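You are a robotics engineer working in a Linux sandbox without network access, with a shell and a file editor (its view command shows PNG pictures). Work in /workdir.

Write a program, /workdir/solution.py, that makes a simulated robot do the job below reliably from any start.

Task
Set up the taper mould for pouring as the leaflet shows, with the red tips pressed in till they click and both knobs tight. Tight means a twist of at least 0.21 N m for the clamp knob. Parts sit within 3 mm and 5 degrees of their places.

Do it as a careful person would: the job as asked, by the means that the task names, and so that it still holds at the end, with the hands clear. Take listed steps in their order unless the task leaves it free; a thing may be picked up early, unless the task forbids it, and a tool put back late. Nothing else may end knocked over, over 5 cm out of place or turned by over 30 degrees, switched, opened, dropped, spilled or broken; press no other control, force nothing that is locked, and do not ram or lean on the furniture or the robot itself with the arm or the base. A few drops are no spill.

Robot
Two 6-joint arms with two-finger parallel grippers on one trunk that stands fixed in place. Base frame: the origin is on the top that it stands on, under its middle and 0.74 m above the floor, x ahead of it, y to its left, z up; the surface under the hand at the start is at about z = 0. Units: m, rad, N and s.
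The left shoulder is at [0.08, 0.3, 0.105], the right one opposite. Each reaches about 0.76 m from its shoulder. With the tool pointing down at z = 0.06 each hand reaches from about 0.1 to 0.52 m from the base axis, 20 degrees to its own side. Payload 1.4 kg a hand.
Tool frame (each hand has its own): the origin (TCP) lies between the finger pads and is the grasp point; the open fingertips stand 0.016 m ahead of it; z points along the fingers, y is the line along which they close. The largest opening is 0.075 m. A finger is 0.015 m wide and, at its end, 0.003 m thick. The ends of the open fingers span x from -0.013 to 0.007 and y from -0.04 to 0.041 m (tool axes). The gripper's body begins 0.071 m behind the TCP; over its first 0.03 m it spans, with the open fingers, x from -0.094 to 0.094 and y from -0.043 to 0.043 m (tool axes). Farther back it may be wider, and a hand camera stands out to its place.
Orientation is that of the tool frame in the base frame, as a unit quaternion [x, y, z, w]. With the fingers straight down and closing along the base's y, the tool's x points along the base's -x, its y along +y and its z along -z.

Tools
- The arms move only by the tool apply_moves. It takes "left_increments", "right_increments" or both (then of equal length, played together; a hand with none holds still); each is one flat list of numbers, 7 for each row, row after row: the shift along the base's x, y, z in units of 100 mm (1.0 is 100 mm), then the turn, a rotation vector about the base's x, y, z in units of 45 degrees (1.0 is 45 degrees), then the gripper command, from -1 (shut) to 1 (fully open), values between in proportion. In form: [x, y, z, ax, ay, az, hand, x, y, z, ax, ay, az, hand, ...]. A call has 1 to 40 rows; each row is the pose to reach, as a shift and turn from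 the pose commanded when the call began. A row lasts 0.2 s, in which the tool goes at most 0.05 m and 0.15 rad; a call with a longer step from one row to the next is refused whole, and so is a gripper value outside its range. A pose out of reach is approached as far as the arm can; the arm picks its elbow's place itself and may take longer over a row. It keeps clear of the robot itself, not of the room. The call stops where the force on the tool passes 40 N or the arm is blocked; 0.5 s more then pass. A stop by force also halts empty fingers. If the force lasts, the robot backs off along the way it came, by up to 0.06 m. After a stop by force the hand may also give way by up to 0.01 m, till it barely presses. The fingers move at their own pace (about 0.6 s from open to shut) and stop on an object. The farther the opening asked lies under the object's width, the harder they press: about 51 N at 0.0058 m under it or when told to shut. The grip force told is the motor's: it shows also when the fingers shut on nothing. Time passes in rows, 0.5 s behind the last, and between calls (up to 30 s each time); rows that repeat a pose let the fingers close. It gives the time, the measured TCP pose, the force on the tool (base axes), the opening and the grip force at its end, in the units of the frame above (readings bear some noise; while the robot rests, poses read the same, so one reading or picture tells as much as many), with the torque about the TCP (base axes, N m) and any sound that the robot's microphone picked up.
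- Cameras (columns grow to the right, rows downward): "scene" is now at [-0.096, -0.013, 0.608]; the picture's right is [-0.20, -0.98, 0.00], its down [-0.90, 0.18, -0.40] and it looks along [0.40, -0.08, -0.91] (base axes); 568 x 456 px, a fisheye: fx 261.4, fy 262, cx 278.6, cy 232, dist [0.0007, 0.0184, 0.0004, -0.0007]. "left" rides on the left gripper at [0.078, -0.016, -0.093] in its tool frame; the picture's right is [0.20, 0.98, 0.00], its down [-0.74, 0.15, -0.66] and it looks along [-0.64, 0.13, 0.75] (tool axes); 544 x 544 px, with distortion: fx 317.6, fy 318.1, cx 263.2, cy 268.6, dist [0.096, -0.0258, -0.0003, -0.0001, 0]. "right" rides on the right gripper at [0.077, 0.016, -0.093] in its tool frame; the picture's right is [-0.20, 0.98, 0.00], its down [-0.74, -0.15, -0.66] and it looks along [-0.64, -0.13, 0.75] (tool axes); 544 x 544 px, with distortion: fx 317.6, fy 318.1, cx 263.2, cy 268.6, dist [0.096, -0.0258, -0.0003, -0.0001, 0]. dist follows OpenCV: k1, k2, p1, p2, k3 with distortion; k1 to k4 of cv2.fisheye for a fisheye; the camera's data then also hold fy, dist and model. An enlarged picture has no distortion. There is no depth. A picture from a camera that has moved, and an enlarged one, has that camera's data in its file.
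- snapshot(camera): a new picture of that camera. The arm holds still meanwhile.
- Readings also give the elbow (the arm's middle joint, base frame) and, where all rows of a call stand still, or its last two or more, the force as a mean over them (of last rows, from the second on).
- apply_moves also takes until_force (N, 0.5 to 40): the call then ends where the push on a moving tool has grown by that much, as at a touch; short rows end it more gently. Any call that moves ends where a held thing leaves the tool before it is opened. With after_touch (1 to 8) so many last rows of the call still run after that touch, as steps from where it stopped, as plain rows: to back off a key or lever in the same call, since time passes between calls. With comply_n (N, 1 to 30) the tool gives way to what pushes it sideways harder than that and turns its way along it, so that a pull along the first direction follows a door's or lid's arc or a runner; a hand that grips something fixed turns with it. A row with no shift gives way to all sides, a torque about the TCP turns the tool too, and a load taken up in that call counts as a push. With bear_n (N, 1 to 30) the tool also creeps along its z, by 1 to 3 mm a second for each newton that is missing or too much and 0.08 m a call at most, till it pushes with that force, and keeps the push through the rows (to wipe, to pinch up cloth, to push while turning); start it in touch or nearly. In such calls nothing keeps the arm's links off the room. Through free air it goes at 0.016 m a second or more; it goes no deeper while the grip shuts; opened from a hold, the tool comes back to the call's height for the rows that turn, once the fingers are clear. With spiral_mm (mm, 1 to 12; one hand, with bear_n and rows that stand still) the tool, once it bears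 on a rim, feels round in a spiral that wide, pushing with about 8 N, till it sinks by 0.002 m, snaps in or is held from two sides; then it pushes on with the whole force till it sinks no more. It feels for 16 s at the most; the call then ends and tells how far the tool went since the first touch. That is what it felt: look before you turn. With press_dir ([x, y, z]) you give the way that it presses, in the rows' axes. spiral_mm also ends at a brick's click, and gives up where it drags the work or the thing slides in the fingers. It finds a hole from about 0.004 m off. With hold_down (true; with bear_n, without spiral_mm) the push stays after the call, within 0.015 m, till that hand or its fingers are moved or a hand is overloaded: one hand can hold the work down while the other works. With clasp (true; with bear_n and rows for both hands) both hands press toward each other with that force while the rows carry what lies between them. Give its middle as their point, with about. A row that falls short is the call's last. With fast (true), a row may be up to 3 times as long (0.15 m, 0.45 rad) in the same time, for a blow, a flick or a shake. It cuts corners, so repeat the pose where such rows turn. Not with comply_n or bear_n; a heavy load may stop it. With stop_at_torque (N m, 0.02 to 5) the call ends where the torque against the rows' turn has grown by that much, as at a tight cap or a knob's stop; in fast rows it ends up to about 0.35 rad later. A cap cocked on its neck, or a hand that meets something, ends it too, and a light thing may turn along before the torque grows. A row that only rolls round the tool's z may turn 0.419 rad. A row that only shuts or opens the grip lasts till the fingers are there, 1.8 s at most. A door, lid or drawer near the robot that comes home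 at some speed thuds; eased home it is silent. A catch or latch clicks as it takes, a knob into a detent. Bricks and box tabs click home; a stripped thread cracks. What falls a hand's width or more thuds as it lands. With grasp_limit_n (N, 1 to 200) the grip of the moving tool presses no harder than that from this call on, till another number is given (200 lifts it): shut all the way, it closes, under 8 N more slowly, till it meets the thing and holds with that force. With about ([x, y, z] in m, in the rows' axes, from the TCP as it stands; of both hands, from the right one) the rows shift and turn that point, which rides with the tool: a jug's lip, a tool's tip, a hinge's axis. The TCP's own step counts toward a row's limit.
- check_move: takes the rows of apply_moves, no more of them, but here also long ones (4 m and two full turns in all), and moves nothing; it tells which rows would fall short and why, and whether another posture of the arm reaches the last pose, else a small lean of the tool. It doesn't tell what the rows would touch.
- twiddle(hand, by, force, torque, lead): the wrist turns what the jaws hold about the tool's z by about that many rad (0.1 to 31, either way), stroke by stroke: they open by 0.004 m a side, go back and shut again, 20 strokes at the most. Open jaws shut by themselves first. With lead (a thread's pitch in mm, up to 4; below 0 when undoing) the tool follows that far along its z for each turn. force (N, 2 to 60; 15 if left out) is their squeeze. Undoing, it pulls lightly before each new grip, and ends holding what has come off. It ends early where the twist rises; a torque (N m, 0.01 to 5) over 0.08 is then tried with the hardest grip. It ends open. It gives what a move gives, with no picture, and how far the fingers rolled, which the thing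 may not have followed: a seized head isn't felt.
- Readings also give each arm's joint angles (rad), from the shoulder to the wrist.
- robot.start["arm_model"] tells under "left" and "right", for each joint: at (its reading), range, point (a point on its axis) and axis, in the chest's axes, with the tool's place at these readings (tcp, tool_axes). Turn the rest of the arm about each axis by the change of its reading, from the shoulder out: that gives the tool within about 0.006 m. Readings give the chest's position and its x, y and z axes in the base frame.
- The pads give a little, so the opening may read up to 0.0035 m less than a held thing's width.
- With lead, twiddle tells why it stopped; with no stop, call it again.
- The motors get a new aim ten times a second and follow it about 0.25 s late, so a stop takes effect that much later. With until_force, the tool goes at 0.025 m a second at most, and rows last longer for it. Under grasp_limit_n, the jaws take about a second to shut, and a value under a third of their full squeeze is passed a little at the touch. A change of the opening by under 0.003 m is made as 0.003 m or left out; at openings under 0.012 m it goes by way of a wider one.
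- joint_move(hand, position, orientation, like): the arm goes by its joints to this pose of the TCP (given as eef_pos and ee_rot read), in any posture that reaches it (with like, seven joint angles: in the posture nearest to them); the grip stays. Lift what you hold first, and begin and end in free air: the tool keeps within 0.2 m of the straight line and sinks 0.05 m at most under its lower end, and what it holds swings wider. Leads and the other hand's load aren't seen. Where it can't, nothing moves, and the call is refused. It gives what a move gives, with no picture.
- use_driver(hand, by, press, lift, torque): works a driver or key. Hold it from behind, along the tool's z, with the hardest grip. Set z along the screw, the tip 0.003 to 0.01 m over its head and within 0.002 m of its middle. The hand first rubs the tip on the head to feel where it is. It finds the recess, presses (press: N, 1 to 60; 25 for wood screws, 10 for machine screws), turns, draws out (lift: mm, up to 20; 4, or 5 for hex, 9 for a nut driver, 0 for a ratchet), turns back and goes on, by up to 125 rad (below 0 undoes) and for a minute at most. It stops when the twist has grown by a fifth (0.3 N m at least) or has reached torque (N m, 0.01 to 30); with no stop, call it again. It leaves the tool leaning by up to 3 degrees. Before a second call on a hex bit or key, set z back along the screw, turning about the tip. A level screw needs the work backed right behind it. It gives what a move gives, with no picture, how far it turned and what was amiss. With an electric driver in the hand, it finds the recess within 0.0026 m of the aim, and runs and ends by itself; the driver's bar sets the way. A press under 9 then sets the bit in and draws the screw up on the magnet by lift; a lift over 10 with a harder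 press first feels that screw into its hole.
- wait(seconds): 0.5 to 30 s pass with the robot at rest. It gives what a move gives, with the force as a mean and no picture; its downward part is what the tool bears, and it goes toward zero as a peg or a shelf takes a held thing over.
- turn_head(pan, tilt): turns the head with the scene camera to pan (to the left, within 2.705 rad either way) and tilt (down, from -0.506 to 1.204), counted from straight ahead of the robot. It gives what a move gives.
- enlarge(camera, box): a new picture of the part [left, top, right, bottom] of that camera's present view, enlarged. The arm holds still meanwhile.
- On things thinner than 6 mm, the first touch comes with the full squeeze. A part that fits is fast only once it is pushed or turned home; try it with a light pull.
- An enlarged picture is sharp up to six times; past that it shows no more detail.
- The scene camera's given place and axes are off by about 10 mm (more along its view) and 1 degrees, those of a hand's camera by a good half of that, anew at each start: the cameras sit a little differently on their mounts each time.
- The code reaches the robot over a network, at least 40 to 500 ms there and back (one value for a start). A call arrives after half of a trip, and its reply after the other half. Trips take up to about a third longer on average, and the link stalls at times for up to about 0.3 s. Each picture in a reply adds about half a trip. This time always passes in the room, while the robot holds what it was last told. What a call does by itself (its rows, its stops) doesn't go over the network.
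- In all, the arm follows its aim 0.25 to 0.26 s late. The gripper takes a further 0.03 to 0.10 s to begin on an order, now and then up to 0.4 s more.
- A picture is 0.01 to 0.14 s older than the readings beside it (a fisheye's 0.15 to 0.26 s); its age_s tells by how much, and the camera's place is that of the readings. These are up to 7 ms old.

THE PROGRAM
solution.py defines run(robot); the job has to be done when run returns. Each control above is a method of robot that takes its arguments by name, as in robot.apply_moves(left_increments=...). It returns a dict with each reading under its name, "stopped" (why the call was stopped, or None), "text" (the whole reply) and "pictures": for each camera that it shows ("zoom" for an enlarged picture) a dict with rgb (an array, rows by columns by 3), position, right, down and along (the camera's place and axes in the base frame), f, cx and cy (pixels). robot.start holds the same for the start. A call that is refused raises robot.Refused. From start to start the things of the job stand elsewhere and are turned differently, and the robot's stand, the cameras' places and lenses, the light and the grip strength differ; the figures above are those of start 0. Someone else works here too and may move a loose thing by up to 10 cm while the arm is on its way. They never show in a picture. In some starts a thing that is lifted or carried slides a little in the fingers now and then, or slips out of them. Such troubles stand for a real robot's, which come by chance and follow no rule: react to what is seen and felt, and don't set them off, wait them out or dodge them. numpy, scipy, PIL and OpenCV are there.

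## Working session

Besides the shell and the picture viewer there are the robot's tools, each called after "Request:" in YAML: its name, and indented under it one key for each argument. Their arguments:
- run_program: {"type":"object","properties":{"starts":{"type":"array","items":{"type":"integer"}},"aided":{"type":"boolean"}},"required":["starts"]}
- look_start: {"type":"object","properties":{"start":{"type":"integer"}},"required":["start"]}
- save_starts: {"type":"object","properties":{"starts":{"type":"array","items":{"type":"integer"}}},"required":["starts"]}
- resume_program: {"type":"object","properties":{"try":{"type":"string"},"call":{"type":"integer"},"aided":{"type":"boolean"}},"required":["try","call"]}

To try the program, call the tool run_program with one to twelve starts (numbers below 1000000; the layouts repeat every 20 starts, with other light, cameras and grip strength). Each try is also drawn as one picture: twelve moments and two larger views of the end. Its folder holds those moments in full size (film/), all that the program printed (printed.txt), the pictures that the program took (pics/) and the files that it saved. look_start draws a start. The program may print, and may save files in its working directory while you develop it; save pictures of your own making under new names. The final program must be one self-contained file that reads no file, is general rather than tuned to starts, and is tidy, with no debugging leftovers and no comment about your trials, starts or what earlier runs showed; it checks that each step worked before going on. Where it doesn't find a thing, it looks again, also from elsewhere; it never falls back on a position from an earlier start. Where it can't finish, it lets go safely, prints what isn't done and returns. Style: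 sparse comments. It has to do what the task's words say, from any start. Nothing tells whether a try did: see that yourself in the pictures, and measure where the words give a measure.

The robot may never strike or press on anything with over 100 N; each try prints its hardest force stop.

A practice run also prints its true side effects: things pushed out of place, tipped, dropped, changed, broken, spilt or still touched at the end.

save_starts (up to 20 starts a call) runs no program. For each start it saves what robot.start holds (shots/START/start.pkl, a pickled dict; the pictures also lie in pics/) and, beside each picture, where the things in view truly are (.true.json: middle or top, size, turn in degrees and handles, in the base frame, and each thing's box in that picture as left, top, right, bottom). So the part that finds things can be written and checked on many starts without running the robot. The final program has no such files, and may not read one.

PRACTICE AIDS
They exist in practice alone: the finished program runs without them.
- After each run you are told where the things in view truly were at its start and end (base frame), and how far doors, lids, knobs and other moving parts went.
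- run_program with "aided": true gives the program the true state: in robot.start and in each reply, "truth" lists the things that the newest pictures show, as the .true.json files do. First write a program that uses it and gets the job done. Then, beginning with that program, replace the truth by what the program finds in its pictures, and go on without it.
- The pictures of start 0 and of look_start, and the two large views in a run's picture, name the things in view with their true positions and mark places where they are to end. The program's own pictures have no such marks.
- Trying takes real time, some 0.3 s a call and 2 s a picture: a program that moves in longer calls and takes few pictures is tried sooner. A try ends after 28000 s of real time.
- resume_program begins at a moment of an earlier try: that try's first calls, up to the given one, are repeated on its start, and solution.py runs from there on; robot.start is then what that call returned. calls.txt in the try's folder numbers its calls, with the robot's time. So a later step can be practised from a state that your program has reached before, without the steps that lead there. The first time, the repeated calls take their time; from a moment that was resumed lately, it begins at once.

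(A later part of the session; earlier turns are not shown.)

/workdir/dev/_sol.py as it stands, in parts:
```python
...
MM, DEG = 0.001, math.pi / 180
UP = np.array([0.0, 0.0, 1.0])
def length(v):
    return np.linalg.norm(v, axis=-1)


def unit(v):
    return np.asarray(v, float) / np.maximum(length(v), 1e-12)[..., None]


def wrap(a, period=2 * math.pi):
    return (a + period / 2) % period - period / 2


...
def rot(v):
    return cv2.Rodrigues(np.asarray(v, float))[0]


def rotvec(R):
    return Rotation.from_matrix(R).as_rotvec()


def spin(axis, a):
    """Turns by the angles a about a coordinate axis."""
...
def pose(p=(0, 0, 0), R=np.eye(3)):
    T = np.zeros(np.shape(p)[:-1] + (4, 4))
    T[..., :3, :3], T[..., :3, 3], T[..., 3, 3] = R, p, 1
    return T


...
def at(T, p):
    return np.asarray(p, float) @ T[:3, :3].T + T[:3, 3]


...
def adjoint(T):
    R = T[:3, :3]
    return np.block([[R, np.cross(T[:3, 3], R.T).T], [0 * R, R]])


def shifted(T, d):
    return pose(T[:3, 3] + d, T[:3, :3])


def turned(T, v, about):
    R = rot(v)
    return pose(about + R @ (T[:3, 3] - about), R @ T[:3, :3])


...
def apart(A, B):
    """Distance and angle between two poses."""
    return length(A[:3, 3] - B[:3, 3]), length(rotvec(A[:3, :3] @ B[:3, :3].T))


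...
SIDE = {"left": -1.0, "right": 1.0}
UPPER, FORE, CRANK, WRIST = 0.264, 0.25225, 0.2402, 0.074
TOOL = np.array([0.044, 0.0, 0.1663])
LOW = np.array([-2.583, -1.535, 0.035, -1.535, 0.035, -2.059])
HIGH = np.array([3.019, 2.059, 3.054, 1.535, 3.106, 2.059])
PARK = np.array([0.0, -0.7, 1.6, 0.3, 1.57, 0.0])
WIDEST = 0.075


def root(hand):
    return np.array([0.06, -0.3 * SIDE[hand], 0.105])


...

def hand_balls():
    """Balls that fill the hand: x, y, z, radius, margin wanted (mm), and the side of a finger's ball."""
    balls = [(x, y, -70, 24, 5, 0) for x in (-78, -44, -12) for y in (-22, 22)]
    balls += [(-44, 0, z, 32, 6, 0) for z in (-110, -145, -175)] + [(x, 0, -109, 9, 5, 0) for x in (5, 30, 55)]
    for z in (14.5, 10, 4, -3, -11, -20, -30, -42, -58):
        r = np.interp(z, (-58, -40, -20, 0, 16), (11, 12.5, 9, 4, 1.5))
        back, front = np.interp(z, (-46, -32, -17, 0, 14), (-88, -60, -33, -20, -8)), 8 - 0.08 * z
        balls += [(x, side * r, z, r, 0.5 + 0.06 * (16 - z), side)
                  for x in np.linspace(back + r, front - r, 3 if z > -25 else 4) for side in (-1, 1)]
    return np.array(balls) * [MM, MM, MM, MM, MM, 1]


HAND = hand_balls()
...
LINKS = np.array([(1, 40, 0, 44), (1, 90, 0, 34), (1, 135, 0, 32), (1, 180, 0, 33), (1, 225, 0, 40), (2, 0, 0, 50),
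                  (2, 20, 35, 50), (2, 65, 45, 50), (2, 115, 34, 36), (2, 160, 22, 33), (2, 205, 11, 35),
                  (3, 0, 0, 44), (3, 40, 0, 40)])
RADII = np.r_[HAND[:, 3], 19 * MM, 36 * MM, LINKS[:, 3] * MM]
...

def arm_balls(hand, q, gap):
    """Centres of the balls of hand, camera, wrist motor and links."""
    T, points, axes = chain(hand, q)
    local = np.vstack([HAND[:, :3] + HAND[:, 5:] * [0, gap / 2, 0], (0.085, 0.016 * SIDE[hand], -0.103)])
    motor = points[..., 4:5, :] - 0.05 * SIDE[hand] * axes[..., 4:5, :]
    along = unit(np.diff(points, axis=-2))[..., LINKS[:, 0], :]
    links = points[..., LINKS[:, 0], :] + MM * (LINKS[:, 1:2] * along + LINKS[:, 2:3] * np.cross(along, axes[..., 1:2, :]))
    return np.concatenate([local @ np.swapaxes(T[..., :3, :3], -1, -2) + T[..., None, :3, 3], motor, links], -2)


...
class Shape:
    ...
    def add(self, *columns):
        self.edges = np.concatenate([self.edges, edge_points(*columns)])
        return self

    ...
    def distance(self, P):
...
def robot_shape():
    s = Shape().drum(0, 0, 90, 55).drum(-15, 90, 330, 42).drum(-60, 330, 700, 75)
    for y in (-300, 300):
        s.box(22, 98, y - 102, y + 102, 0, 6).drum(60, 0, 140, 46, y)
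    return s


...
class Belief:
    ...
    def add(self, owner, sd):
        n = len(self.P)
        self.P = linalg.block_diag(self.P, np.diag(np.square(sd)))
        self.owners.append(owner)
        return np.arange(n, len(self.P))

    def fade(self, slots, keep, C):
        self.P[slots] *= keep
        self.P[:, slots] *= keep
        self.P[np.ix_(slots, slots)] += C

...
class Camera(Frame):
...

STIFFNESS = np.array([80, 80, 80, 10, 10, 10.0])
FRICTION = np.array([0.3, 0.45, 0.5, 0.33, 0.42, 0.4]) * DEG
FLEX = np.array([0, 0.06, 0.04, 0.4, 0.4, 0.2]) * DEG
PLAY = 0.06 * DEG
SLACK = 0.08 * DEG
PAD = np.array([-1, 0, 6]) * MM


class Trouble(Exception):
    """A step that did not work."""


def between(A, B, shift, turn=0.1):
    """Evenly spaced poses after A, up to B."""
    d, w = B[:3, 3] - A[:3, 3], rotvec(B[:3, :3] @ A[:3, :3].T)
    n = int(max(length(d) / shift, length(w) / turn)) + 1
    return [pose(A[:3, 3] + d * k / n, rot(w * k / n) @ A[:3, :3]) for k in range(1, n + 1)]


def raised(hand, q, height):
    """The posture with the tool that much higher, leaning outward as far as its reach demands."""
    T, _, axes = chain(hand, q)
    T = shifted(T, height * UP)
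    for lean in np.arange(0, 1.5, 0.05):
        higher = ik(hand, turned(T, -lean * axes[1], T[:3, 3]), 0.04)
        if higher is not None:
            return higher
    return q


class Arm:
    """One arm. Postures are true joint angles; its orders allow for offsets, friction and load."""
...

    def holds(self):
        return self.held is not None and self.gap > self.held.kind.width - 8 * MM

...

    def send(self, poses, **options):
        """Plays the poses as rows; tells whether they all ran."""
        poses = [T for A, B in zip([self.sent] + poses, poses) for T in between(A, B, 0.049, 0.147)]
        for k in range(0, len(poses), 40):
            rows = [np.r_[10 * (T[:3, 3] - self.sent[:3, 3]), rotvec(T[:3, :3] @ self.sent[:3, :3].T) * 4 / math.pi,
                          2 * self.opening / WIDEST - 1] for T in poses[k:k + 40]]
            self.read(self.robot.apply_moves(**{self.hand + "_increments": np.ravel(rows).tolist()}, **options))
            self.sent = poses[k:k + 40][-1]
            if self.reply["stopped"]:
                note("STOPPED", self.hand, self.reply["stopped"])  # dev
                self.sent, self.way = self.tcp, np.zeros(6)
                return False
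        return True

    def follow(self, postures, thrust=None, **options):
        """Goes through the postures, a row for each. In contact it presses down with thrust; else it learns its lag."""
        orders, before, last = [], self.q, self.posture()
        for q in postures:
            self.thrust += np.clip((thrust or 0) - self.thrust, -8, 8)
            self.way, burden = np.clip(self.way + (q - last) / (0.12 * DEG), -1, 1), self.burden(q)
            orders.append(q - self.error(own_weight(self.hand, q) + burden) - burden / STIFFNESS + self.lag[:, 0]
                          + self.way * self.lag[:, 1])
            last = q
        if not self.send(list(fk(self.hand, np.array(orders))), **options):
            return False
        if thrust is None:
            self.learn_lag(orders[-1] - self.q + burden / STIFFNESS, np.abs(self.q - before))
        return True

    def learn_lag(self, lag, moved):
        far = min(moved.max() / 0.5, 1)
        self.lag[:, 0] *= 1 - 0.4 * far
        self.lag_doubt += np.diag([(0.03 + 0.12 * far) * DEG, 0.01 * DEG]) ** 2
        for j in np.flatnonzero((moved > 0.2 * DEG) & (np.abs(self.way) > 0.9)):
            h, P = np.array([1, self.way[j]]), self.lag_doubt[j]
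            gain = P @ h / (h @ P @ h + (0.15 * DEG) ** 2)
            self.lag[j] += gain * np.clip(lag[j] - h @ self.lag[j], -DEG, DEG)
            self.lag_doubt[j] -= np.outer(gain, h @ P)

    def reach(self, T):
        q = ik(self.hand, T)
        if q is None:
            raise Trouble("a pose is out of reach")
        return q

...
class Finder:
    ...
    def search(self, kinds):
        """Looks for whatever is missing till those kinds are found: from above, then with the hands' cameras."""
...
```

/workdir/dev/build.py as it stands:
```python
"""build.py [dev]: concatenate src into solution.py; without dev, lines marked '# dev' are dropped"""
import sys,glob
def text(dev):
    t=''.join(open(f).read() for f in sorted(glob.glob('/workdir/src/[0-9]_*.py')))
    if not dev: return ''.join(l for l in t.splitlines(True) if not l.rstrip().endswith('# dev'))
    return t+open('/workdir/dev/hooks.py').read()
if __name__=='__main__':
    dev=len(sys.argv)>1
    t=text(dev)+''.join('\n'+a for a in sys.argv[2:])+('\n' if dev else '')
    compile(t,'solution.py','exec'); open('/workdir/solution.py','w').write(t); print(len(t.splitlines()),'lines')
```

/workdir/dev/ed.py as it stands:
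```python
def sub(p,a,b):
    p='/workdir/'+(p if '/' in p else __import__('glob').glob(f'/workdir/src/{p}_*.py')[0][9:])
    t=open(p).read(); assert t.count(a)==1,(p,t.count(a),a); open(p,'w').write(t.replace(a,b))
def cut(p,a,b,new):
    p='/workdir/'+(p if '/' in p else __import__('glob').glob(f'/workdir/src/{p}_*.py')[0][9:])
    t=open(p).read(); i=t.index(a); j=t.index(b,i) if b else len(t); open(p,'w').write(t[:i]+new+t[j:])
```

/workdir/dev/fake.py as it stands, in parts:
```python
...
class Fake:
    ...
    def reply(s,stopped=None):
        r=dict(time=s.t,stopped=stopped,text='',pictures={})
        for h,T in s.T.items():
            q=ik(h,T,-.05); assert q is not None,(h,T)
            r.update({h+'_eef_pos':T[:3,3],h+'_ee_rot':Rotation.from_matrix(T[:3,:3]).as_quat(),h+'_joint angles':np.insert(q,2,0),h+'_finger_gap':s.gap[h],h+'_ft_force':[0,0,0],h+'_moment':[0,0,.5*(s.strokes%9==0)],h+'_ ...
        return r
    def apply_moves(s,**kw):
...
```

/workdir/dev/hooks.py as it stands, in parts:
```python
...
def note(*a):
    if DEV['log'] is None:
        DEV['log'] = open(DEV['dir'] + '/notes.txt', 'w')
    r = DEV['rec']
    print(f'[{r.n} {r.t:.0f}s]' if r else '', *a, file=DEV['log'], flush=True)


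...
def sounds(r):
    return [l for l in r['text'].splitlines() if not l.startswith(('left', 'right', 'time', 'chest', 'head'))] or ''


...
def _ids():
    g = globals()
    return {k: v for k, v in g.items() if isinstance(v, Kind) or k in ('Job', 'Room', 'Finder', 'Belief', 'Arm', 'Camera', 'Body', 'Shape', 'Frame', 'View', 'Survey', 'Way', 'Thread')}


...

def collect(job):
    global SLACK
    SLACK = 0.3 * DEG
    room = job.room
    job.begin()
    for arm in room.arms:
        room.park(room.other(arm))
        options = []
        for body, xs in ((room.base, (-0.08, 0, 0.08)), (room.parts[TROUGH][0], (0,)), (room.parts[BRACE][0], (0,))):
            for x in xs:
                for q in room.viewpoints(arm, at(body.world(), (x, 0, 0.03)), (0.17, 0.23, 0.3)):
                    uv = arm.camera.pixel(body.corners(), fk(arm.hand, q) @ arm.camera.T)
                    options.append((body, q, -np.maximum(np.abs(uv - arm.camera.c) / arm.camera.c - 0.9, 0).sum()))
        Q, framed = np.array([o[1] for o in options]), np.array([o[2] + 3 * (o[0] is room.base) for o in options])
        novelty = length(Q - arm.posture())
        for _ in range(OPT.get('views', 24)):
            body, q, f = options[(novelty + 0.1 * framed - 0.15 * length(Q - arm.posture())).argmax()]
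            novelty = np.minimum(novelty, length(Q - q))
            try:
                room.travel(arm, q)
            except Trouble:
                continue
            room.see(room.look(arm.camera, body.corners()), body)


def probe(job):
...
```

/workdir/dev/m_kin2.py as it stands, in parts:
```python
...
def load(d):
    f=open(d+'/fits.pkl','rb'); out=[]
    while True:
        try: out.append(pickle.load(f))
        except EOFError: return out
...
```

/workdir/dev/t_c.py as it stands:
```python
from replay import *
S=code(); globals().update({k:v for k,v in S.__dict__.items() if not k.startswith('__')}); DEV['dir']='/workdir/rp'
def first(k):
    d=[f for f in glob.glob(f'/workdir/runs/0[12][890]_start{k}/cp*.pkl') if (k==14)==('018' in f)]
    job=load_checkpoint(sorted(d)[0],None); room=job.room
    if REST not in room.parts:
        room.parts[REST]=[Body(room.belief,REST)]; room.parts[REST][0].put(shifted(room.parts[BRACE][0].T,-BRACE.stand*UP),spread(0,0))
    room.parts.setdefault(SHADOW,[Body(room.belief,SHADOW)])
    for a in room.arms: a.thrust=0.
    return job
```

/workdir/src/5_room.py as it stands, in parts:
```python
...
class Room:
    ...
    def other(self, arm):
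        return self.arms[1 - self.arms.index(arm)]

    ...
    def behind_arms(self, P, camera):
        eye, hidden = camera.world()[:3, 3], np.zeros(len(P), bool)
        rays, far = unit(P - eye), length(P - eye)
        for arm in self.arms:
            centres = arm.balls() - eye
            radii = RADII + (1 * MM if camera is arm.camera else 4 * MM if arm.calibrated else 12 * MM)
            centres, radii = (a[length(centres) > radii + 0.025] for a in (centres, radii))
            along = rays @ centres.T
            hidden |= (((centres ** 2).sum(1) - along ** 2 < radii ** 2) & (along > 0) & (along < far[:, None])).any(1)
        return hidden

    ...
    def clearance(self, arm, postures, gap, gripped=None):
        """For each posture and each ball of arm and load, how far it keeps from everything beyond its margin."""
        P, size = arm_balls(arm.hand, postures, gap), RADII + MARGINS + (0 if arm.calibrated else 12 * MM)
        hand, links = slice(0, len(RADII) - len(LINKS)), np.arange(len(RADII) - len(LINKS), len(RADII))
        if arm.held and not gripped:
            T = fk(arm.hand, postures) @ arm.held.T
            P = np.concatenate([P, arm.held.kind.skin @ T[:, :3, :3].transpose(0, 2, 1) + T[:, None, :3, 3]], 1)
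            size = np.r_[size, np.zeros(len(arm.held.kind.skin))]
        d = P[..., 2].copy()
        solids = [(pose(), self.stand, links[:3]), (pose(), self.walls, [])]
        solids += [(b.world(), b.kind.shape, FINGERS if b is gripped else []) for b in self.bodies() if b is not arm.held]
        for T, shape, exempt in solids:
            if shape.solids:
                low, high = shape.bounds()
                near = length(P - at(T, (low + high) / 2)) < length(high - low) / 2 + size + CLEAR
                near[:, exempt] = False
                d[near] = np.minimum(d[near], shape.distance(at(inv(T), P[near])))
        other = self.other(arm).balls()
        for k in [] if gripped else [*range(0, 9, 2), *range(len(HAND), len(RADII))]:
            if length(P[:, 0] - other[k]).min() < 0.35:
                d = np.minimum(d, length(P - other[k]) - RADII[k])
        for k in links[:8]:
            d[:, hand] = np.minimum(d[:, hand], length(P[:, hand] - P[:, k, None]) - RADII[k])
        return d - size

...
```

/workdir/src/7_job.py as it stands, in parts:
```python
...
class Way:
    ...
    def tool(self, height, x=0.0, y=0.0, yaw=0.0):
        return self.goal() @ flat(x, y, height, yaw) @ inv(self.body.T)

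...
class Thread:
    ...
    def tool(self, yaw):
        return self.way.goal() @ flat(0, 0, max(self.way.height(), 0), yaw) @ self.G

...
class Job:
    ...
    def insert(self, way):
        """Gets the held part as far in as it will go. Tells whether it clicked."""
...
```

```bash
cd /workdir && cat > dev/m_self.py <<'EOF'
import sys,pickle,re; sys.path.insert(0,'/workdir/dev')
import build
exec(build.text(True))
o=pickle.load(open('/workdir/runs/029_start14/probe.pkl','rb'))
stand=robot_shape(); nh=len(RADII)-len(LINKS)
def comp(h,q):
    P=arm_balls(h,q,0.075); d=stand.distance(P)-RADII; d[nh:nh+3]=1
    own=length(P[:nh,None]-P[None,nh:nh+8])-RADII[:nh,None]-RADII[None,nh:nh+8]
    i,k=np.unravel_index(own.argmin(),own.shape)
    return d.min(),d.argmin(),P[d.argmin()],own.min(),i,k
rows=[];free=[]
for h,Q,r in o:
    m=re.search(r'\(row (\d+): ([^;]*);',r['text'])
    k=int(m[1])-1 if m else len(Q)
    for q in Q[:k]:
        c=comp(h,q); free.append((c[0],c[3]))
    if m and 'body' in m[2]: rows.append((h,Q[k],comp(h,Q[k]),comp(h,Q[k-1])))
    if m and 'joint' in m[2]: print(m[2][:12],Q[k-1].round(3).tolist(),Q[k].round(3).tolist())
rows.sort(key=lambda r:-min(r[2][0],r[2][3]))
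for h,q,a,b in rows[:60]: print(h[0],q,'stand %.0f (prev %.0f) ball %d'%(a[0]/MM,b[0]/MM,a[1]),(a[2]/MM).round(),'own %.0f (prev %.0f) %d %d'%(a[3]/MM,b[3]/MM,a[4],a[5]))
print(np.sort(np.array(free),0)[:400:20].T/MM, nh, len(HAND))
EOF
python3 dev/m_self.py
```

```text
joint 4 at i [1.716, -0.354, 1.756, 1.277, 1.4, -1.578] [1.872, -0.322, 1.77, 1.368, 1.384, -1.721]
joint 1 at i [2.127, -0.474, 1.681, 1.388, 1.245, -1.376] [2.305, -0.454, 1.687, 1.481, 1.217, -1.49]
joint 3 at i [1.77, -0.613, 1.898, 1.491, 1.559, -1.903] [1.77, -0.603, 1.905, 1.494, 1.559, -1.903]
joint 1 at i [2.701, -0.396, 1.897, 1.366, 1.541, -0.223] [2.926, -0.37, 1.921, 1.456, 1.538, -0.24]
joint 4 at i [2.151, -0.382, 1.767, 1.271, 1.808, -1.386] [2.348, -0.353, 1.782, 1.36, 1.829, -1.511]
joint 3, 4 a [1.564, -0.146, 1.936, 1.32, 1.848, -1.612] [1.564, -0.141, 1.947, 1.314, 1.848, -1.612]
joint 5 at i [-1.89, 0.079, 1.637, 1.221, 1.824, 1.254] [-2.047, 0.145, 1.64, 1.299, 1.844, 1.359]
joint 4 at i [-1.725, -0.435, 1.677, 1.384, 1.696, 1.854] [-1.869, -0.413, 1.683, 1.475, 1.706, 2.009]
joint 4 at i [1.761, -0.231, 1.76, 1.557, 2.494, 1.55] [1.761, -0.225, 1.77, 1.561, 2.494, 1.55]
joint 4 at i [1.475, -0.117, 1.759, 1.29, 1.818, -1.668] [1.598, -0.067, 1.772, 1.374, 1.838, -1.806]
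joint 4 at i [0.554, -0.463, 1.978, 1.545, 1.586, 0.826] [0.554, -0.453, 1.988, 1.548, 1.586, 0.826]
joint 1 at i [2.51, -0.507, 2.081, 1.222, 1.507, -0.821] [2.739, -0.489, 2.124, 1.308, 1.501, -0.895]
joint 1 at i [-1.77, -0.908, 2.204, 1.306, 2.491, 0.997] [-1.917, -0.925, 2.254, 1.392, 2.567, 1.08]
joint 4 at i [-0.856, -0.002, 1.775, 1.55, 1.453, 0.469] [-0.856, 0.011, 1.782, 1.553, 1.453, 0.469]
joint 6 at i [-0.274, -0.081, 1.784, 1.324, 1.718, -2.073] [-0.274, -0.077, 1.795, 1.317, 1.718, -2.076]
joint 5 at i [1.887, -0.609, 1.945, 1.297, 1.275, -1.584] [2.059, -0.6, 1.976, 1.39, 1.249, -1.729]
joint 4 at i [1.478, -0.047, 1.794, 1.329, 0.743, -1.559] [1.602, 0.008, 1.81, 1.416, 0.675, -1.689]
joint 4 at i [-2.487, -0.612, 2.148, 1.542, 1.688, -1.021] [-2.487, -0.597, 2.158, 1.545, 1.688, -1.021]
joint 6 at i [-0.361, 0.012, 2.097, 1.178, 1.297, -2.075] [-0.361, 0.018, 2.108, 1.165, 1.297, -2.078]
joint 4 at i [-0.601, -0.376, 1.925, 1.542, 1.167, -1.495] [-0.601, -0.366, 1.932, 1.545, 1.167, -1.495]
joint 4 at i [-1.545, 0.064, 1.536, 1.514, 2.129, 1.664] [-1.545, 0.072, 1.542, 1.515, 2.129, 1.664]
joint 1 at i [2.635, -0.821, 1.998, 1.384, 1.508, -0.737] [2.855, -0.83, 2.031, 1.476, 1.504, -0.799]
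joint 4 at i [1.71, -0.139, 1.853, 1.55, 1.741, -0.859] [1.71, -0.127, 1.861, 1.553, 1.741, -0.859]
joint 1, 4 a [-2.251, 0.39, 1.702, 1.171, 1.409, 0.891] [-2.251, 0.394, 1.713, 1.158, 1.409, 0.891]
joint 4, 5 a [2.011, -0.362, 1.869, 1.298, 1.831, -1.442] [2.195, -0.33, 1.893, 1.39, 1.855, -1.574]
r [ 1.64 -0.49  2.18  1.38  0.85 -1.83] stand 33 (prev 15) ball 62 [-14. -87. 185.] own 73 (prev 93) 63 0
r [ 0.39 -0.36  2.58  1.25  0.68 -2.04] stand 32 (prev 33) ball 71 [ 114. -229.   79.] own 43 (prev 43) 67 0
r [ 1.29  0.61  1.43  0.76  0.62 -1.16] stand 31 (prev 32) ball 56 [106. 224. 146.] own 165 (prev 164) 8 7
l [-2.01 -0.85  2.57  0.71  0.93 -0.6 ] stand 26 (prev 26) ball 72 [ 12. 377. 105.] own 41 (prev 40) 72 0
l [ 1.53 -0.41  2.39  1.24  1.45  0.65] stand 25 (prev 26) ball 63 [ 62. 216. 111.] own 26 (prev 26) 71 0
r [ 1.67 -0.49  2.57  1.12  1.21  1.39] stand 23 (prev 24) ball 56 [  38. -222.   72.] own 40 (prev 39) 66 0
r [-1.59 -0.47  2.42  1.23  1.64 -1.03] stand 22 (prev 22) ball 63 [  38. -377.  111.] own 25 (prev 25) 71 0
r [ 0.03 -0.54  2.48  1.15  1.63  0.83] stand 22 (prev 22) ball 70 [ 139. -303.  114.] own 28 (prev 28) 70 0
l [ 1.79 -0.62  2.42  1.31  1.91  1.67] stand 20 (prev 20) ball 61 [ 60. 221. 120.] own 27 (prev 27) 69 0
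r [ 2.72 -0.64  2.44  1.24  1.88  1.36] stand 19 (prev 20) ball 62 [  -7. -261.  113.] own 26 (prev 26) 70 0
l [-1.85 -0.61  2.42  1.26  1.65 -2.01] stand 19 (prev 19) ball 64 [ 39. 373. 135.] own 24 (prev 24) 64 0
r [-0.49 -0.98  2.57  0.7   1.85  0.24] stand 17 (prev 17) ball 72 [ 141. -313.  119.] own 32 (prev 31) 72 0
l [1.46 0.46 1.58 0.41 1.74 0.2 ] stand 16 (prev 17) ball 56 [  97. -237.  147.] own 172 (prev 171) 8 7
l [ 0.79 -0.64  2.32  1.44  1.58  0.29] stand 15 (prev 16) ball 55 [129. 280. 139.] own 16 (prev 17) 72 1
l [ 1.34 -0.63  2.22  1.49  1.69 -0.41] stand 12 (prev 13) ball 46 [ 68. 235. 148.] own 17 (prev 19) 46 0
r [-1.76 -0.86  2.61  0.78  1.84  0.37] stand 12 (prev 12) ball 72 [  89. -371.  103.] own 27 (prev 26) 72 0
l [-0.3  -0.81  2.37  1.42  1.87 -2.08] stand 9 (prev 11) ball 56 [ 96. 353. 153.] own 12 (prev 14) 64 0
r [ 2.12 -0.6   2.37  1.33  1.46  0.84] stand 9 (prev 8) ball 62 [  15. -250.  134.] own 13 (prev 13) 62 0
l [ 0.31 -0.82  2.51  1.04  1.03 -0.87] stand 9 (prev 9) ball 72 [130. 323. 119.] own 19 (prev 19) 72 0
r [-1.52 -0.18  2.34  1.35  1.73 -0.39] stand 16 (prev 18) ball 17 [  53. -363.   62.] own 8 (prev 9) 72 1
l [-1.2  -0.72  2.21  1.5   1.73  1.05] stand 7 (prev 9) ball 41 [ 74. 357. 146.] own 12 (prev 14) 55 0
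r [-1.54 -0.86  2.48  1.3   1.26 -1.67] stand 7 (prev 34) ball 69 [  73. -363.  135.] own 19 (prev 47) 69 0
l [ 1.91 -0.79  2.34  1.54  1.09  1.63] stand 8 (prev 11) ball 57 [ 12. 281. 160.] own 6 (prev 9) 65 0
r [-1.65 -0.72  2.22  1.49  1.63  0.91] stand 6 (prev 8) ball 40 [  55. -358.  145.] own 11 (prev 14) 54 0
l [-1.64 -0.96  2.49  1.28  1.35  1.48] stand 5 (prev 31) ball 67 [ 69. 362. 140.] own 21 (prev 50) 67 0
l [ 2.32 -0.52  2.41  0.89  1.56 -0.03] stand 5 (prev 5) ball 72 [  4. 258. 139.] own 6 (prev 7) 72 0
r [-1.03 -1.19  2.41  0.89  1.17 -0.23] stand 4 (prev 7) ball 72 [  89. -324.  163.] own 6 (prev 8) 72 0
r [-0.24 -0.62  2.39  1.38  1.37  0.96] stand 1 (prev 1) ball 62 [ 117. -282.  137.] own 6 (prev 7) 62 0
l [ 0.79 -0.89  2.43  1.3   1.56  0.52] stand -0 (prev 34) ball 71 [109. 276. 146.] own 12 (prev 34) 71 0
r [ 0.22 -1.02  2.31  1.46  1.19 -1.28] stand -2 (prev -1) ball 47 [  98. -264.  143.] own 7 (prev 8) 63 0
l [ 2.19 -1.03  2.29  1.45  1.64 -0.91] stand -2 (prev -3) ball 40 [ 49. 251. 139.] own 6 (prev 7) 62 0
r [-2.1  -1.15  2.36  1.06  0.9  -0.48] stand 5 (prev 10) ball 72 [  50. -324.  164.] own -3 (prev -0) 72 0
l [ 1.5  -0.72  2.4   1.17  1.38 -0.57] stand 4 (prev 8) ball 72 [105. 278. 162.] own -3 (prev -1) 72 0
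l [ 1.56 -0.93  2.51  1.27  1.95  1.34] stand -3 (prev 22) ball 71 [ 69. 247. 126.] own 11 (prev 37) 71 0
r [ 0.67 -0.73  2.4   0.96  1.37 -0.35] stand -4 (prev -1) ball 72 [ 111. -280.  152.] own 0 (prev 1) 72 0
r [ 0.51 -0.93  2.4   1.11  1.49 -0.46] stand 4 (prev 19) ball 72 [  93. -325.  163.] own -5 (prev 14) 72 0
l [ 2.34 -0.77  2.39  1.16  1.33 -0.56] stand 3 (prev 7) ball 72 [ 69. 255. 162.] own -5 (prev -3) 72 0
r [ 1.05 -1.19  2.32  1.18  0.69 -0.61] stand 9 (prev 13) ball 72 [  58. -284.  168.] own -5 (prev -2) 72 0
r [ 1.38 -0.24  2.36  0.8   0.97 -1.18] stand -6 (prev -6) ball 0 [ 37. -30. 155.] own 122 (prev 121) 71 0
r [-1.31 -1.16  2.4   0.93  1.56 -0.01] stand -6 (prev -5) ball 80 [  2. -84. 252.] own 1 (prev 4) 72 0
l [1.56 0.73 1.28 1.19 1.17 1.42] stand -7 (prev -7) ball 81 [ 64.  31. 333.] own 143 (prev 143) 8 7
r [ 1.06 -1.11  2.43  1.03  1.8   0.23] stand -8 (prev -4) ball 72 [  46. -266.  151.] own -7 (prev -5) 72 0
l [ 2.71 -0.5   2.48  1.32  1.81 -0.59] stand -10 (prev 22) ball 62 [ 23. 269. 107.] own -4 (prev 21) 70 0
l [ 1.43 -1.24  2.36  1.2   1.85  0.25] stand 3 (prev 7) ball 72 [ 31. 306. 162.] own -10 (prev -7) 72 0
l [ 1.54 -1.2   2.39  1.27  2.16  0.56] stand -8 (prev 10) ball 72 [ 27. 290. 151.] own -10 (prev 8) 72 0
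l [ 2.54 -0.76  2.45  1.32  1.55  0.7 ] stand -10 (prev 20) ball 71 [ 25. 270. 138.] own -1 (prev 29) 71 0
r [-1.35 -0.94  2.34  1.27  1.38 -0.36] stand 19 (prev 21) ball 72 [  41. -295.  178.] own -11 (prev -7) 72 0
r [ 0.34 -1.13  2.35  1.18  1.61  0.05] stand 11 (prev 15) ball 72 [  43. -286.  170.] own -11 (prev -8) 72 0
r [ 2.15 -1.3   2.51  1.48  1.94  0.7 ] stand -11 (prev -0) ball 4 [  81. -275.  153.] own -11 (prev 8) 4 0
l [ 1.08 -0.82  2.48  1.21  1.65  0.27] stand -5 (prev -1) ball 72 [ 20. 281. 154.] own -13 (prev -11) 72 0
l [-2.16 -0.42  2.34  1.33  1.58 -0.02] stand 37 (prev 33) ball 72 [ 60. 324. 196.] own -13 (prev 1) 72 1
l [-0.32 -0.99  2.46  1.36  1.84  0.93] stand -14 (prev 11) ball 63 [ 84. 337. 129.] own -5 (prev 23) 71 0
r [ 1.56  0.31  1.69  1.19  1.6  -0.54] stand -15 (prev -14) ball 37 [41. -3. 82.] own 129 (prev 128) 72 2
l [-1.52 -0.9   2.54  1.38  1.47 -1.62] stand -19 (prev 8) ball 58 [ 73. 337. 111.] own -4 (prev 21) 66 0
r [ 1.53 -0.16  2.27  0.69  1.81  0.58] stand -20 (prev -16) ball 55 [ 43. -14.  81.] own 118 (prev 118) 72 0
l [-1.84 -0.96  2.51  1.39  1.53  1.7 ] stand -20 (prev 9) ball 57 [ 38. 331. 117.] own -6 (prev 24) 67 0
r [1.57 0.2  1.67 1.27 1.68 1.61] stand -22 (prev -23) ball 10 [ -6.  27. 208.] own 139 (prev 138) 8 7
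r [ 1.64  0.29  1.79  0.32  1.47 -0.11] stand -23 (prev -23) ball 84 [ 39.  -5. 313.] own 173 (prev 173) 8 7
l [1.44 0.25 1.66 1.26 1.42 1.34] stand -25 (prev -25) ball 11 [ -1. -22. 222.] own 139 (prev 139) 8 7
l [ 1.71 -0.26  1.73  1.45  0.91 -1.7 ] stand -28 (prev -41) ball 63 [-27.  24. 267.] own 129 (prev 134) 8 7
[[-81.63 -57.49 -53.7  -51.48 -50.03 -46.75 -42.18 -41.47 -37.79 -36.25 -35.5  -34.64 -33.25 -32.66 -32.22 -31.79 -31.15 -30.62 -30.47 -30.01]
 [-11.16  -0.31   2.95   6.4    8.26   9.96  11.44  13.48  14.34  16.16  17.01  18.55  19.65  20.74  21.58  22.38  23.33  23.81  24.72  25.1 ]] 74 72
```

```bash
cd /workdir && cp -r src src_028 && cat > /tmp/e1.py <<'EOF'
import sys; sys.path.insert(0,'/workdir/dev')
from ed import *
cut('1','def root(hand):','def hand_balls():','')
cut('1','def arm_balls(hand, q, gap):',None,'''class Linkage:
    """The geometry of an arm. Most methods take one posture or many."""

    def __init__(self, hand):
        self.side, self.upper, self.low, self.high = SIDE[hand], UPPER, LOW, HIGH
        self.mount = pose((0.06, -0.3 * self.side, 0.105))

    def chain(self, q):
        """The tool's pose, a point on each joint's axis, and that axis."""
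        s, q = self.side, np.moveaxis(q, -1, 0)
        swing, pitch = self.mount[:3, :3] @ spin(2, s * q[0]), q[1] + q[2] + q[3]
        out, across, up = swing[..., 0], swing[..., 1], swing[..., 2]
        points = [self.mount[:3, 3] + d * out for d in (0, 0.02)]
        for link, a in ((self.upper, q[1]), (FORE, q[1] + q[2] - CRANK), (WRIST, pitch)):
            points.append(points[-1] + link * (np.sin(a)[..., None] * out + np.cos(a)[..., None] * up))
        wrist = swing @ spin(1, pitch)
        R = wrist @ spin(0, s * (q[4] - math.pi / 2)) @ spin(2, s * q[5])
        axes = [s * up, across, across, across, s * wrist[..., 0], s * R[..., 2]]
        return pose(points[4] + R @ TOOL, R), np.stack(points + points[-1:], -2), np.stack(axes, -2)

    def fk(self, q):
        return self.chain(q)[0]

    def ik(self, T, margin=0.0):
        """The posture for a tool pose, or None where it is out of reach."""
        s, back = self.side, self.mount[:3, :3].T
        w = back @ (T[:3, 3] - T[:3, :3] @ TOOL - self.mount[:3, 3])
        swing = math.atan2(w[1], w[0])
        M = spin(2, -swing) @ back @ T[:3, :3]
        pitch = math.atan2(M[0, 2], M[2, 2]) % (2 * math.pi)
        u = math.hypot(w[0], w[1]) - 0.02 - WRIST * math.sin(pitch)
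        v = w[2] - WRIST * math.cos(pitch)
        c = (u * u + v * v - self.upper ** 2 - FORE ** 2) / (2 * self.upper * FORE)
        if abs(c) > 1 or abs(M[1, 2]) > 1:
            return None
        bend = math.acos(c)
        rise = math.atan2(u, v) - math.atan2(FORE * math.sin(bend), self.upper + FORE * c)
        q = np.array([s * swing, rise, bend + CRANK, wrap(pitch - rise - bend - CRANK),
                      math.pi / 2 - s * math.asin(M[1, 2]), s * math.atan2(M[1, 0], M[1, 1])])
        return q if (q > self.low + margin).all() and (q < self.high - margin).all() and bend > 5 * margin else None

    def raised(self, q, height):
        """The posture with the tool that much higher, leaning outward as far as its reach demands."""
        T, _, axes = self.chain(q)
        T = shifted(T, height * UP)
        higher = (self.ik(turned(T, -lean * axes[1], T[:3, 3]), 0.04) for lean in np.arange(0, 1.5, 0.05))
        return next((posture for posture in higher if posture is not None), q)

    def leverage(self, q, point=PAD):
        """The joint torques from a newton that pushes up on a point of the tool."""
        T, points, axes = self.chain(q)
        return np.cross(axes, (T @ np.r_[point, 1])[..., None, :3] - points)[..., 2]

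    def own_weight(self, q):
        T, points, axes = self.chain(q)
        centres = np.array([points[1:3].mean(0), points[2:4].mean(0), points[4], at(T, (-0.04, 0, -0.09))])
        borne = np.array([[14, 10, 8, 7]] * 2 + [[0, 10, 8, 7], [0, 0, 8, 7]] + [[0, 0, 0, 7]] * 2)
        return -(np.cross(axes[:, None], centres - points[:, None])[..., 2] * borne).sum(1)

    def balls(self, q, gap):
        """Centres of the balls of hand, camera, wrist motor and links."""
        T, points, axes = self.chain(q)
        local = np.vstack([HAND[:, :3] + HAND[:, 5:] * [0, gap / 2, 0], (0.085, 0.016 * self.side, -0.103)])
        motor = points[..., 4:5, :] - 0.05 * self.side * axes[..., 4:5, :]
        along = unit(np.diff(points, axis=-2))[..., LINKS[:, 0], :]
        across = np.cross(along, axes[..., 1:2, :])
        links = points[..., LINKS[:, 0], :] + MM * (LINKS[:, 1:2] * along + LINKS[:, 2:3] * across)
        return np.concatenate([local @ np.swapaxes(T[..., :3, :3], -1, -2) + T[..., None, :3, 3], motor, links], -2)
''')
sub('1','WIDEST = 0.075\n','WIDEST = 0.075\nPAD = np.array([-1, 0, 6]) * MM\n')
cut('4','STIFFNESS = ','class Trouble','''STIFFNESS = np.array([80, 80, 80, 10, 10, 10.0])
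FRICTION = np.array([0.3, 0.45, 0.5, 0.33, 0.42, 0.4]) * DEG
PLAY = np.array([0.14, 0.02, 0.01, 0.03, 0.055, 0.06]) * DEG
# How a joint's true angle differs from its reading: always, by torque, by angle, and from place to place.
ERRORS = np.array([[0] * 6, [0, 0.02, 0, 0.45, 0.3, 0], [0] * 6, [0] * 6]) * DEG
ERROR_SIZES = np.array([[1.4, 1.1, 1.1, 2.2, 1.7, 1.8], [0, 0.03, 0.04, 0.45, 0.5, 0.1],
                        [0.1, 0.1, 0.1, 0.4, 0.2, 0.1], [0.07, 0.07, 0.07, 0.12, 0.14, 0.1]]) * DEG
USUAL = np.array([0, 0, 1.8, 1, 1.57, 0])


''')
cut('4','def raised(hand','    def holds(self):','''class Arm(Linkage):
    """One arm as it truly is. Postures are true joint angles; its orders allow for errors, friction and load."""

    def __init__(self, robot, belief, hand):
        super().__init__(hand)
        self.robot, self.belief, self.hand, self.ideal, self.errors = robot, belief, hand, Linkage(hand), ERRORS.copy()
        self.slots = belief.add(self, np.r_[ERROR_SIZES.ravel(), 0.35 * DEG, 0.6 * DEG, 1.3 * MM])
        self.nudge(np.r_[np.zeros(25), -0.6 * DEG, -1.4 * MM])
        self.lag = np.stack([np.zeros(6), FRICTION], 1)
        self.lag_doubt = np.tile(np.diag([0.2 * DEG, 0.12 * DEG]) ** 2, (6, 1, 1))
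        self.way, self.q, self.opening = np.zeros(6), None, WIDEST
        self.held, self.thrust, self.calibrated = None, 0.0, False
        self.read(robot.start)
        self.sent = self.tcp
        self.camera = Camera(belief, hand, robot.start["pictures"][hand], self)

    def read(self, reply):
        self.reply, self.gap = reply, reply[self.hand + "_finger_gap"]
        self.tcp = pose(reply[self.hand + "_eef_pos"], Rotation.from_quat(reply[self.hand + "_ee_rot"]).as_matrix())
        q = np.array(reply[self.hand + "_joint angles"])[[0, 1, 3, 4, 5, 6]]
        finer = self.ideal.ik(self.tcp)
        if finer is not None and np.abs(finer - q).max() < DEG:
            q = (q + 2 * finer) / 3
        keep = 1.0 if self.q is None else math.exp(-np.abs(q - self.q).max() / 0.6)
        self.errors[3] *= keep
        self.belief.fade(self.slots[18:24], keep, np.diag((1 - keep ** 2) * ERROR_SIZES[3] ** 2 + (0.03 * DEG) ** 2))
        self.q, self.causes = q, self.causes_at(q)

    def nudge(self, dx):
        """The joints' errors, then the tilt of the mount and the length of the upper arm."""
        self.errors += dx[:24].reshape(4, 6)
        self.mount[:3, :3] = rot(np.r_[dx[24:26], 0]) @ self.mount[:3, :3]
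        self.upper += dx[26]
        self.low, self.high = LOW + self.errors[0] + 0.01, HIGH + self.errors[0] - 0.01

    def burden(self, q, thrust=0.0):
        """Joint torques from the held part's weight and from what it is pressed on."""
        weight, point = (self.held.kind.weight, self.held.T[:3, 3]) if self.held else (0, PAD)
        return self.leverage(q, point) * (thrust - weight)

    def causes_at(self, q):
        return np.array([np.ones(6), self.own_weight(q) + self.burden(q), q - USUAL, np.ones(6)])

    def error(self, causes):
        return (self.errors * causes).sum(0) - PLAY * self.way

    def posture(self):
        return self.q + self.error(self.causes)

    def world(self):
        return self.fk(self.posture())

    def motion(self):
        _, points, axes = self.chain(self.posture())
        joints, tilts = np.c_[np.cross(points, axes), axes].T, adjoint(pose(points[0]))[:, 3:5]
        J = np.zeros((6, len(self.belief.P)))
        J[:, self.slots] = np.c_[np.tile(joints, 4) * self.causes.ravel(), tilts, np.r_[unit(points[2] - points[1]), 0, 0, 0]]
        return J

    def hull(self):
        return self.balls(self.posture(), self.gap)

''')
cut('4','    def send(self','    def learn_lag','''    def send(self, poses, **options):
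        """Plays the poses as rows; tells whether they all ran."""
        poses = [T for A, B in zip([self.sent] + poses, poses) for T in between(A, B, 0.049, 0.147)]
        while poses:
            batch = list(itertools.takewhile(lambda T: apart(T, self.sent)[1] < 2.9, poses[:40]))
            rows = [np.r_[10 * (T[:3, 3] - self.sent[:3, 3]), rotvec(T[:3, :3] @ self.sent[:3, :3].T) * 4 / math.pi,
                          2 * self.opening / WIDEST - 1] for T in batch]
            self.read(self.robot.apply_moves(**{self.hand + "_increments": np.ravel(rows).tolist()}, **options))
            self.sent, poses = batch[-1], poses[len(batch):]
            if self.reply["stopped"] or "out of reach" in self.reply["text"]:
                note("STOPPED", self.hand, sounds(self.reply))  # dev
                self.settle()
                return False
        return True

    def settle(self):
        """Makes the pose that the arm has reached its commanded one."""
        self.sent, self.way, self.thrust = self.tcp, np.zeros(6), 0.0
        if not self.reply["stopped"]:
            place = [self.reply[self.hand + name] for name in ("_eef_pos", "_ee_rot")]
            self.read(self.robot.joint_move(hand=self.hand, position=list(place[0]), orientation=list(place[1])))

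    def follow(self, postures, thrust=None, **options):
        """Goes through the postures, a row for each. In contact it presses down with thrust; else it learns its lag."""
        orders, before, last = [], self.q, self.posture()
        for q in postures:
            self.thrust += np.clip((thrust or 0) - self.thrust, -8, 8)
            self.way, sag = np.clip(self.way + (q - last) / (0.12 * DEG), -1, 1), self.burden(q, self.thrust) / STIFFNESS
            order = q - self.error(self.causes_at(q - self.errors[0])) - sag + self.lag[:, 0] + self.way * self.lag[:, 1]
            orders.append(np.clip(order, LOW + 0.002, HIGH - 0.002))
            last = q
        if not self.send(list(self.ideal.fk(np.array(orders))), **options):
            return False
        if thrust is None:
            self.learn_lag(orders[-1] - self.q + sag, np.abs(self.q - before))
        return True

''')
import re
for n in '4567':
    p=__import__('glob').glob(f'/workdir/src/{n}_*.py')[0]; t=open(p).read()
    t=t.replace('arm.balls()','arm.hull()').replace('self.other(arm).balls()','self.other(arm).hull()')
    t=re.sub(r'\b(fk|ik|raised)\((self\.arm|arm|self)\.hand, ',r'\2.\1(',t)
    t=re.sub(r'arm_balls\(arm\.hand, ','arm.balls(',t)
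    open(p,'w').write(t)
p='/workdir/dev/hooks.py'; t=open(p).read(); t=t[:t.index('\n\ndef collect(job):')]+'\n'; t=t.replace("'Thread')}","'Thread', 'Linkage')}"); open(p,'w').write(t)
EOF
python3 /tmp/e1.py && grep -n "\.hand" src/[4-7]*.py | grep -v "# dev" | cut -c1-170; cat dev/t_p.py
```

```text
src/4_arm.py:31:        self.robot, self.belief, self.hand, self.ideal, self.errors = robot, belief, hand, Linkage(hand), ERRORS.copy()
src/4_arm.py:43:        self.reply, self.gap = reply, reply[self.hand + "_finger_gap"]
src/4_arm.py:44:        self.tcp = pose(reply[self.hand + "_eef_pos"], Rotation.from_quat(reply[self.hand + "_ee_rot"]).as_matrix())
src/4_arm.py:45:        q = np.array(reply[self.hand + "_joint angles"])[[0, 1, 3, 4, 5, 6]]
src/4_arm.py:96:        return self.reply[self.hand + "_moment"][2]
src/4_arm.py:105:            self.read(self.robot.apply_moves(**{self.hand + "_increments": np.ravel(rows).tolist()}, **options))
src/4_arm.py:117:            place = [self.reply[self.hand + name] for name in ("_eef_pos", "_ee_rot")]
src/4_arm.py:118:            self.read(self.robot.joint_move(hand=self.hand, position=list(place[0]), orientation=list(place[1])))
src/6_find.py:178:            picture = room.robot.enlarge(camera=arm.hand, box=[0, 0, *map(int, arm.camera.size)])["pictures"]["zoom"]
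from t_c import *
import time,json
EXTRA={8:(BRIDGE,flat(.155,.015,0,-91*DEG)),12:(TIP,flat(.102,.421)),15:(TIP,flat(.079,.435)),17:(TIP,flat(.09,.45)),19:(TIP,flat(.07,.58))}
def prepared(k):
    job=first(k); room=job.room
    for a in room.arms: a.q=PARK.copy(); a.errors*=0; a.calibrated=True
    if k in EXTRA:
        for b in room.parts[EXTRA[k][0]]:
            if not b.known: b.put(EXTRA[k][1],spread(1,1))
    if k==18:
        room.parts[BLOCK][0].put(flat(.297,-.149,0,-85*DEG),spread(1,1))
        for b in room.parts[PIN]: b.known=True
    return job
if __name__=='__main__':
  for k in [int(a) for a in sys.argv[1:]] or range(20):
    job=prepared(k); room=job.room; out=[]; t=time.time()
    job.pick=lambda *a:0; job.put_down=lambda arm,spots: (job.b.put(spots[0],spread(1,1)),out.append(f'RELAY {job.b.kind.name} {arm.hand} {spots[0][:2,3]}'))
    job.pick=lambda arm,body,*a: setattr(job,'b',body)
    for kind in ORDER:
        if kind is BRACE:
            try: job.make_room()
            except Trouble as e: out.append(str(e))
        out.append(kind.name[:3].upper())
        while not all(b.seated for b in room.parts[kind]):
            guide=room.parts[kind.guide][0]
            for again in range(2):
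              for n,(body,seat) in enumerate(job.pairs(kind)):
                cost,arm,G=plan(room,body,guide.world()@seat,kind.ledge)
                if cost<1e9: break
              if cost<1e9 or again: break
              pairs=job.pairs(kind)
              try: job.relay(pairs[0][0],[guide.world()@s for b,s in pairs if b is pairs[0][0]])
              except Trouble: pass
            hold=at(G,PAD)
            out.append(f'{arm.hand[0]}{180-tilt_of(G)/DEG:.0f}'+(f'@{hold[0]/MM:.0f}' if kind.long else '')+(f'({cost:.0f})' if cost>6 else '') if cost<1e9 else '**X**')
            body.put(seat,spread(1,1),guide); body.seated=True
    print(k,*out,'%.0fs'%(time.time()-t),flush=True)
```

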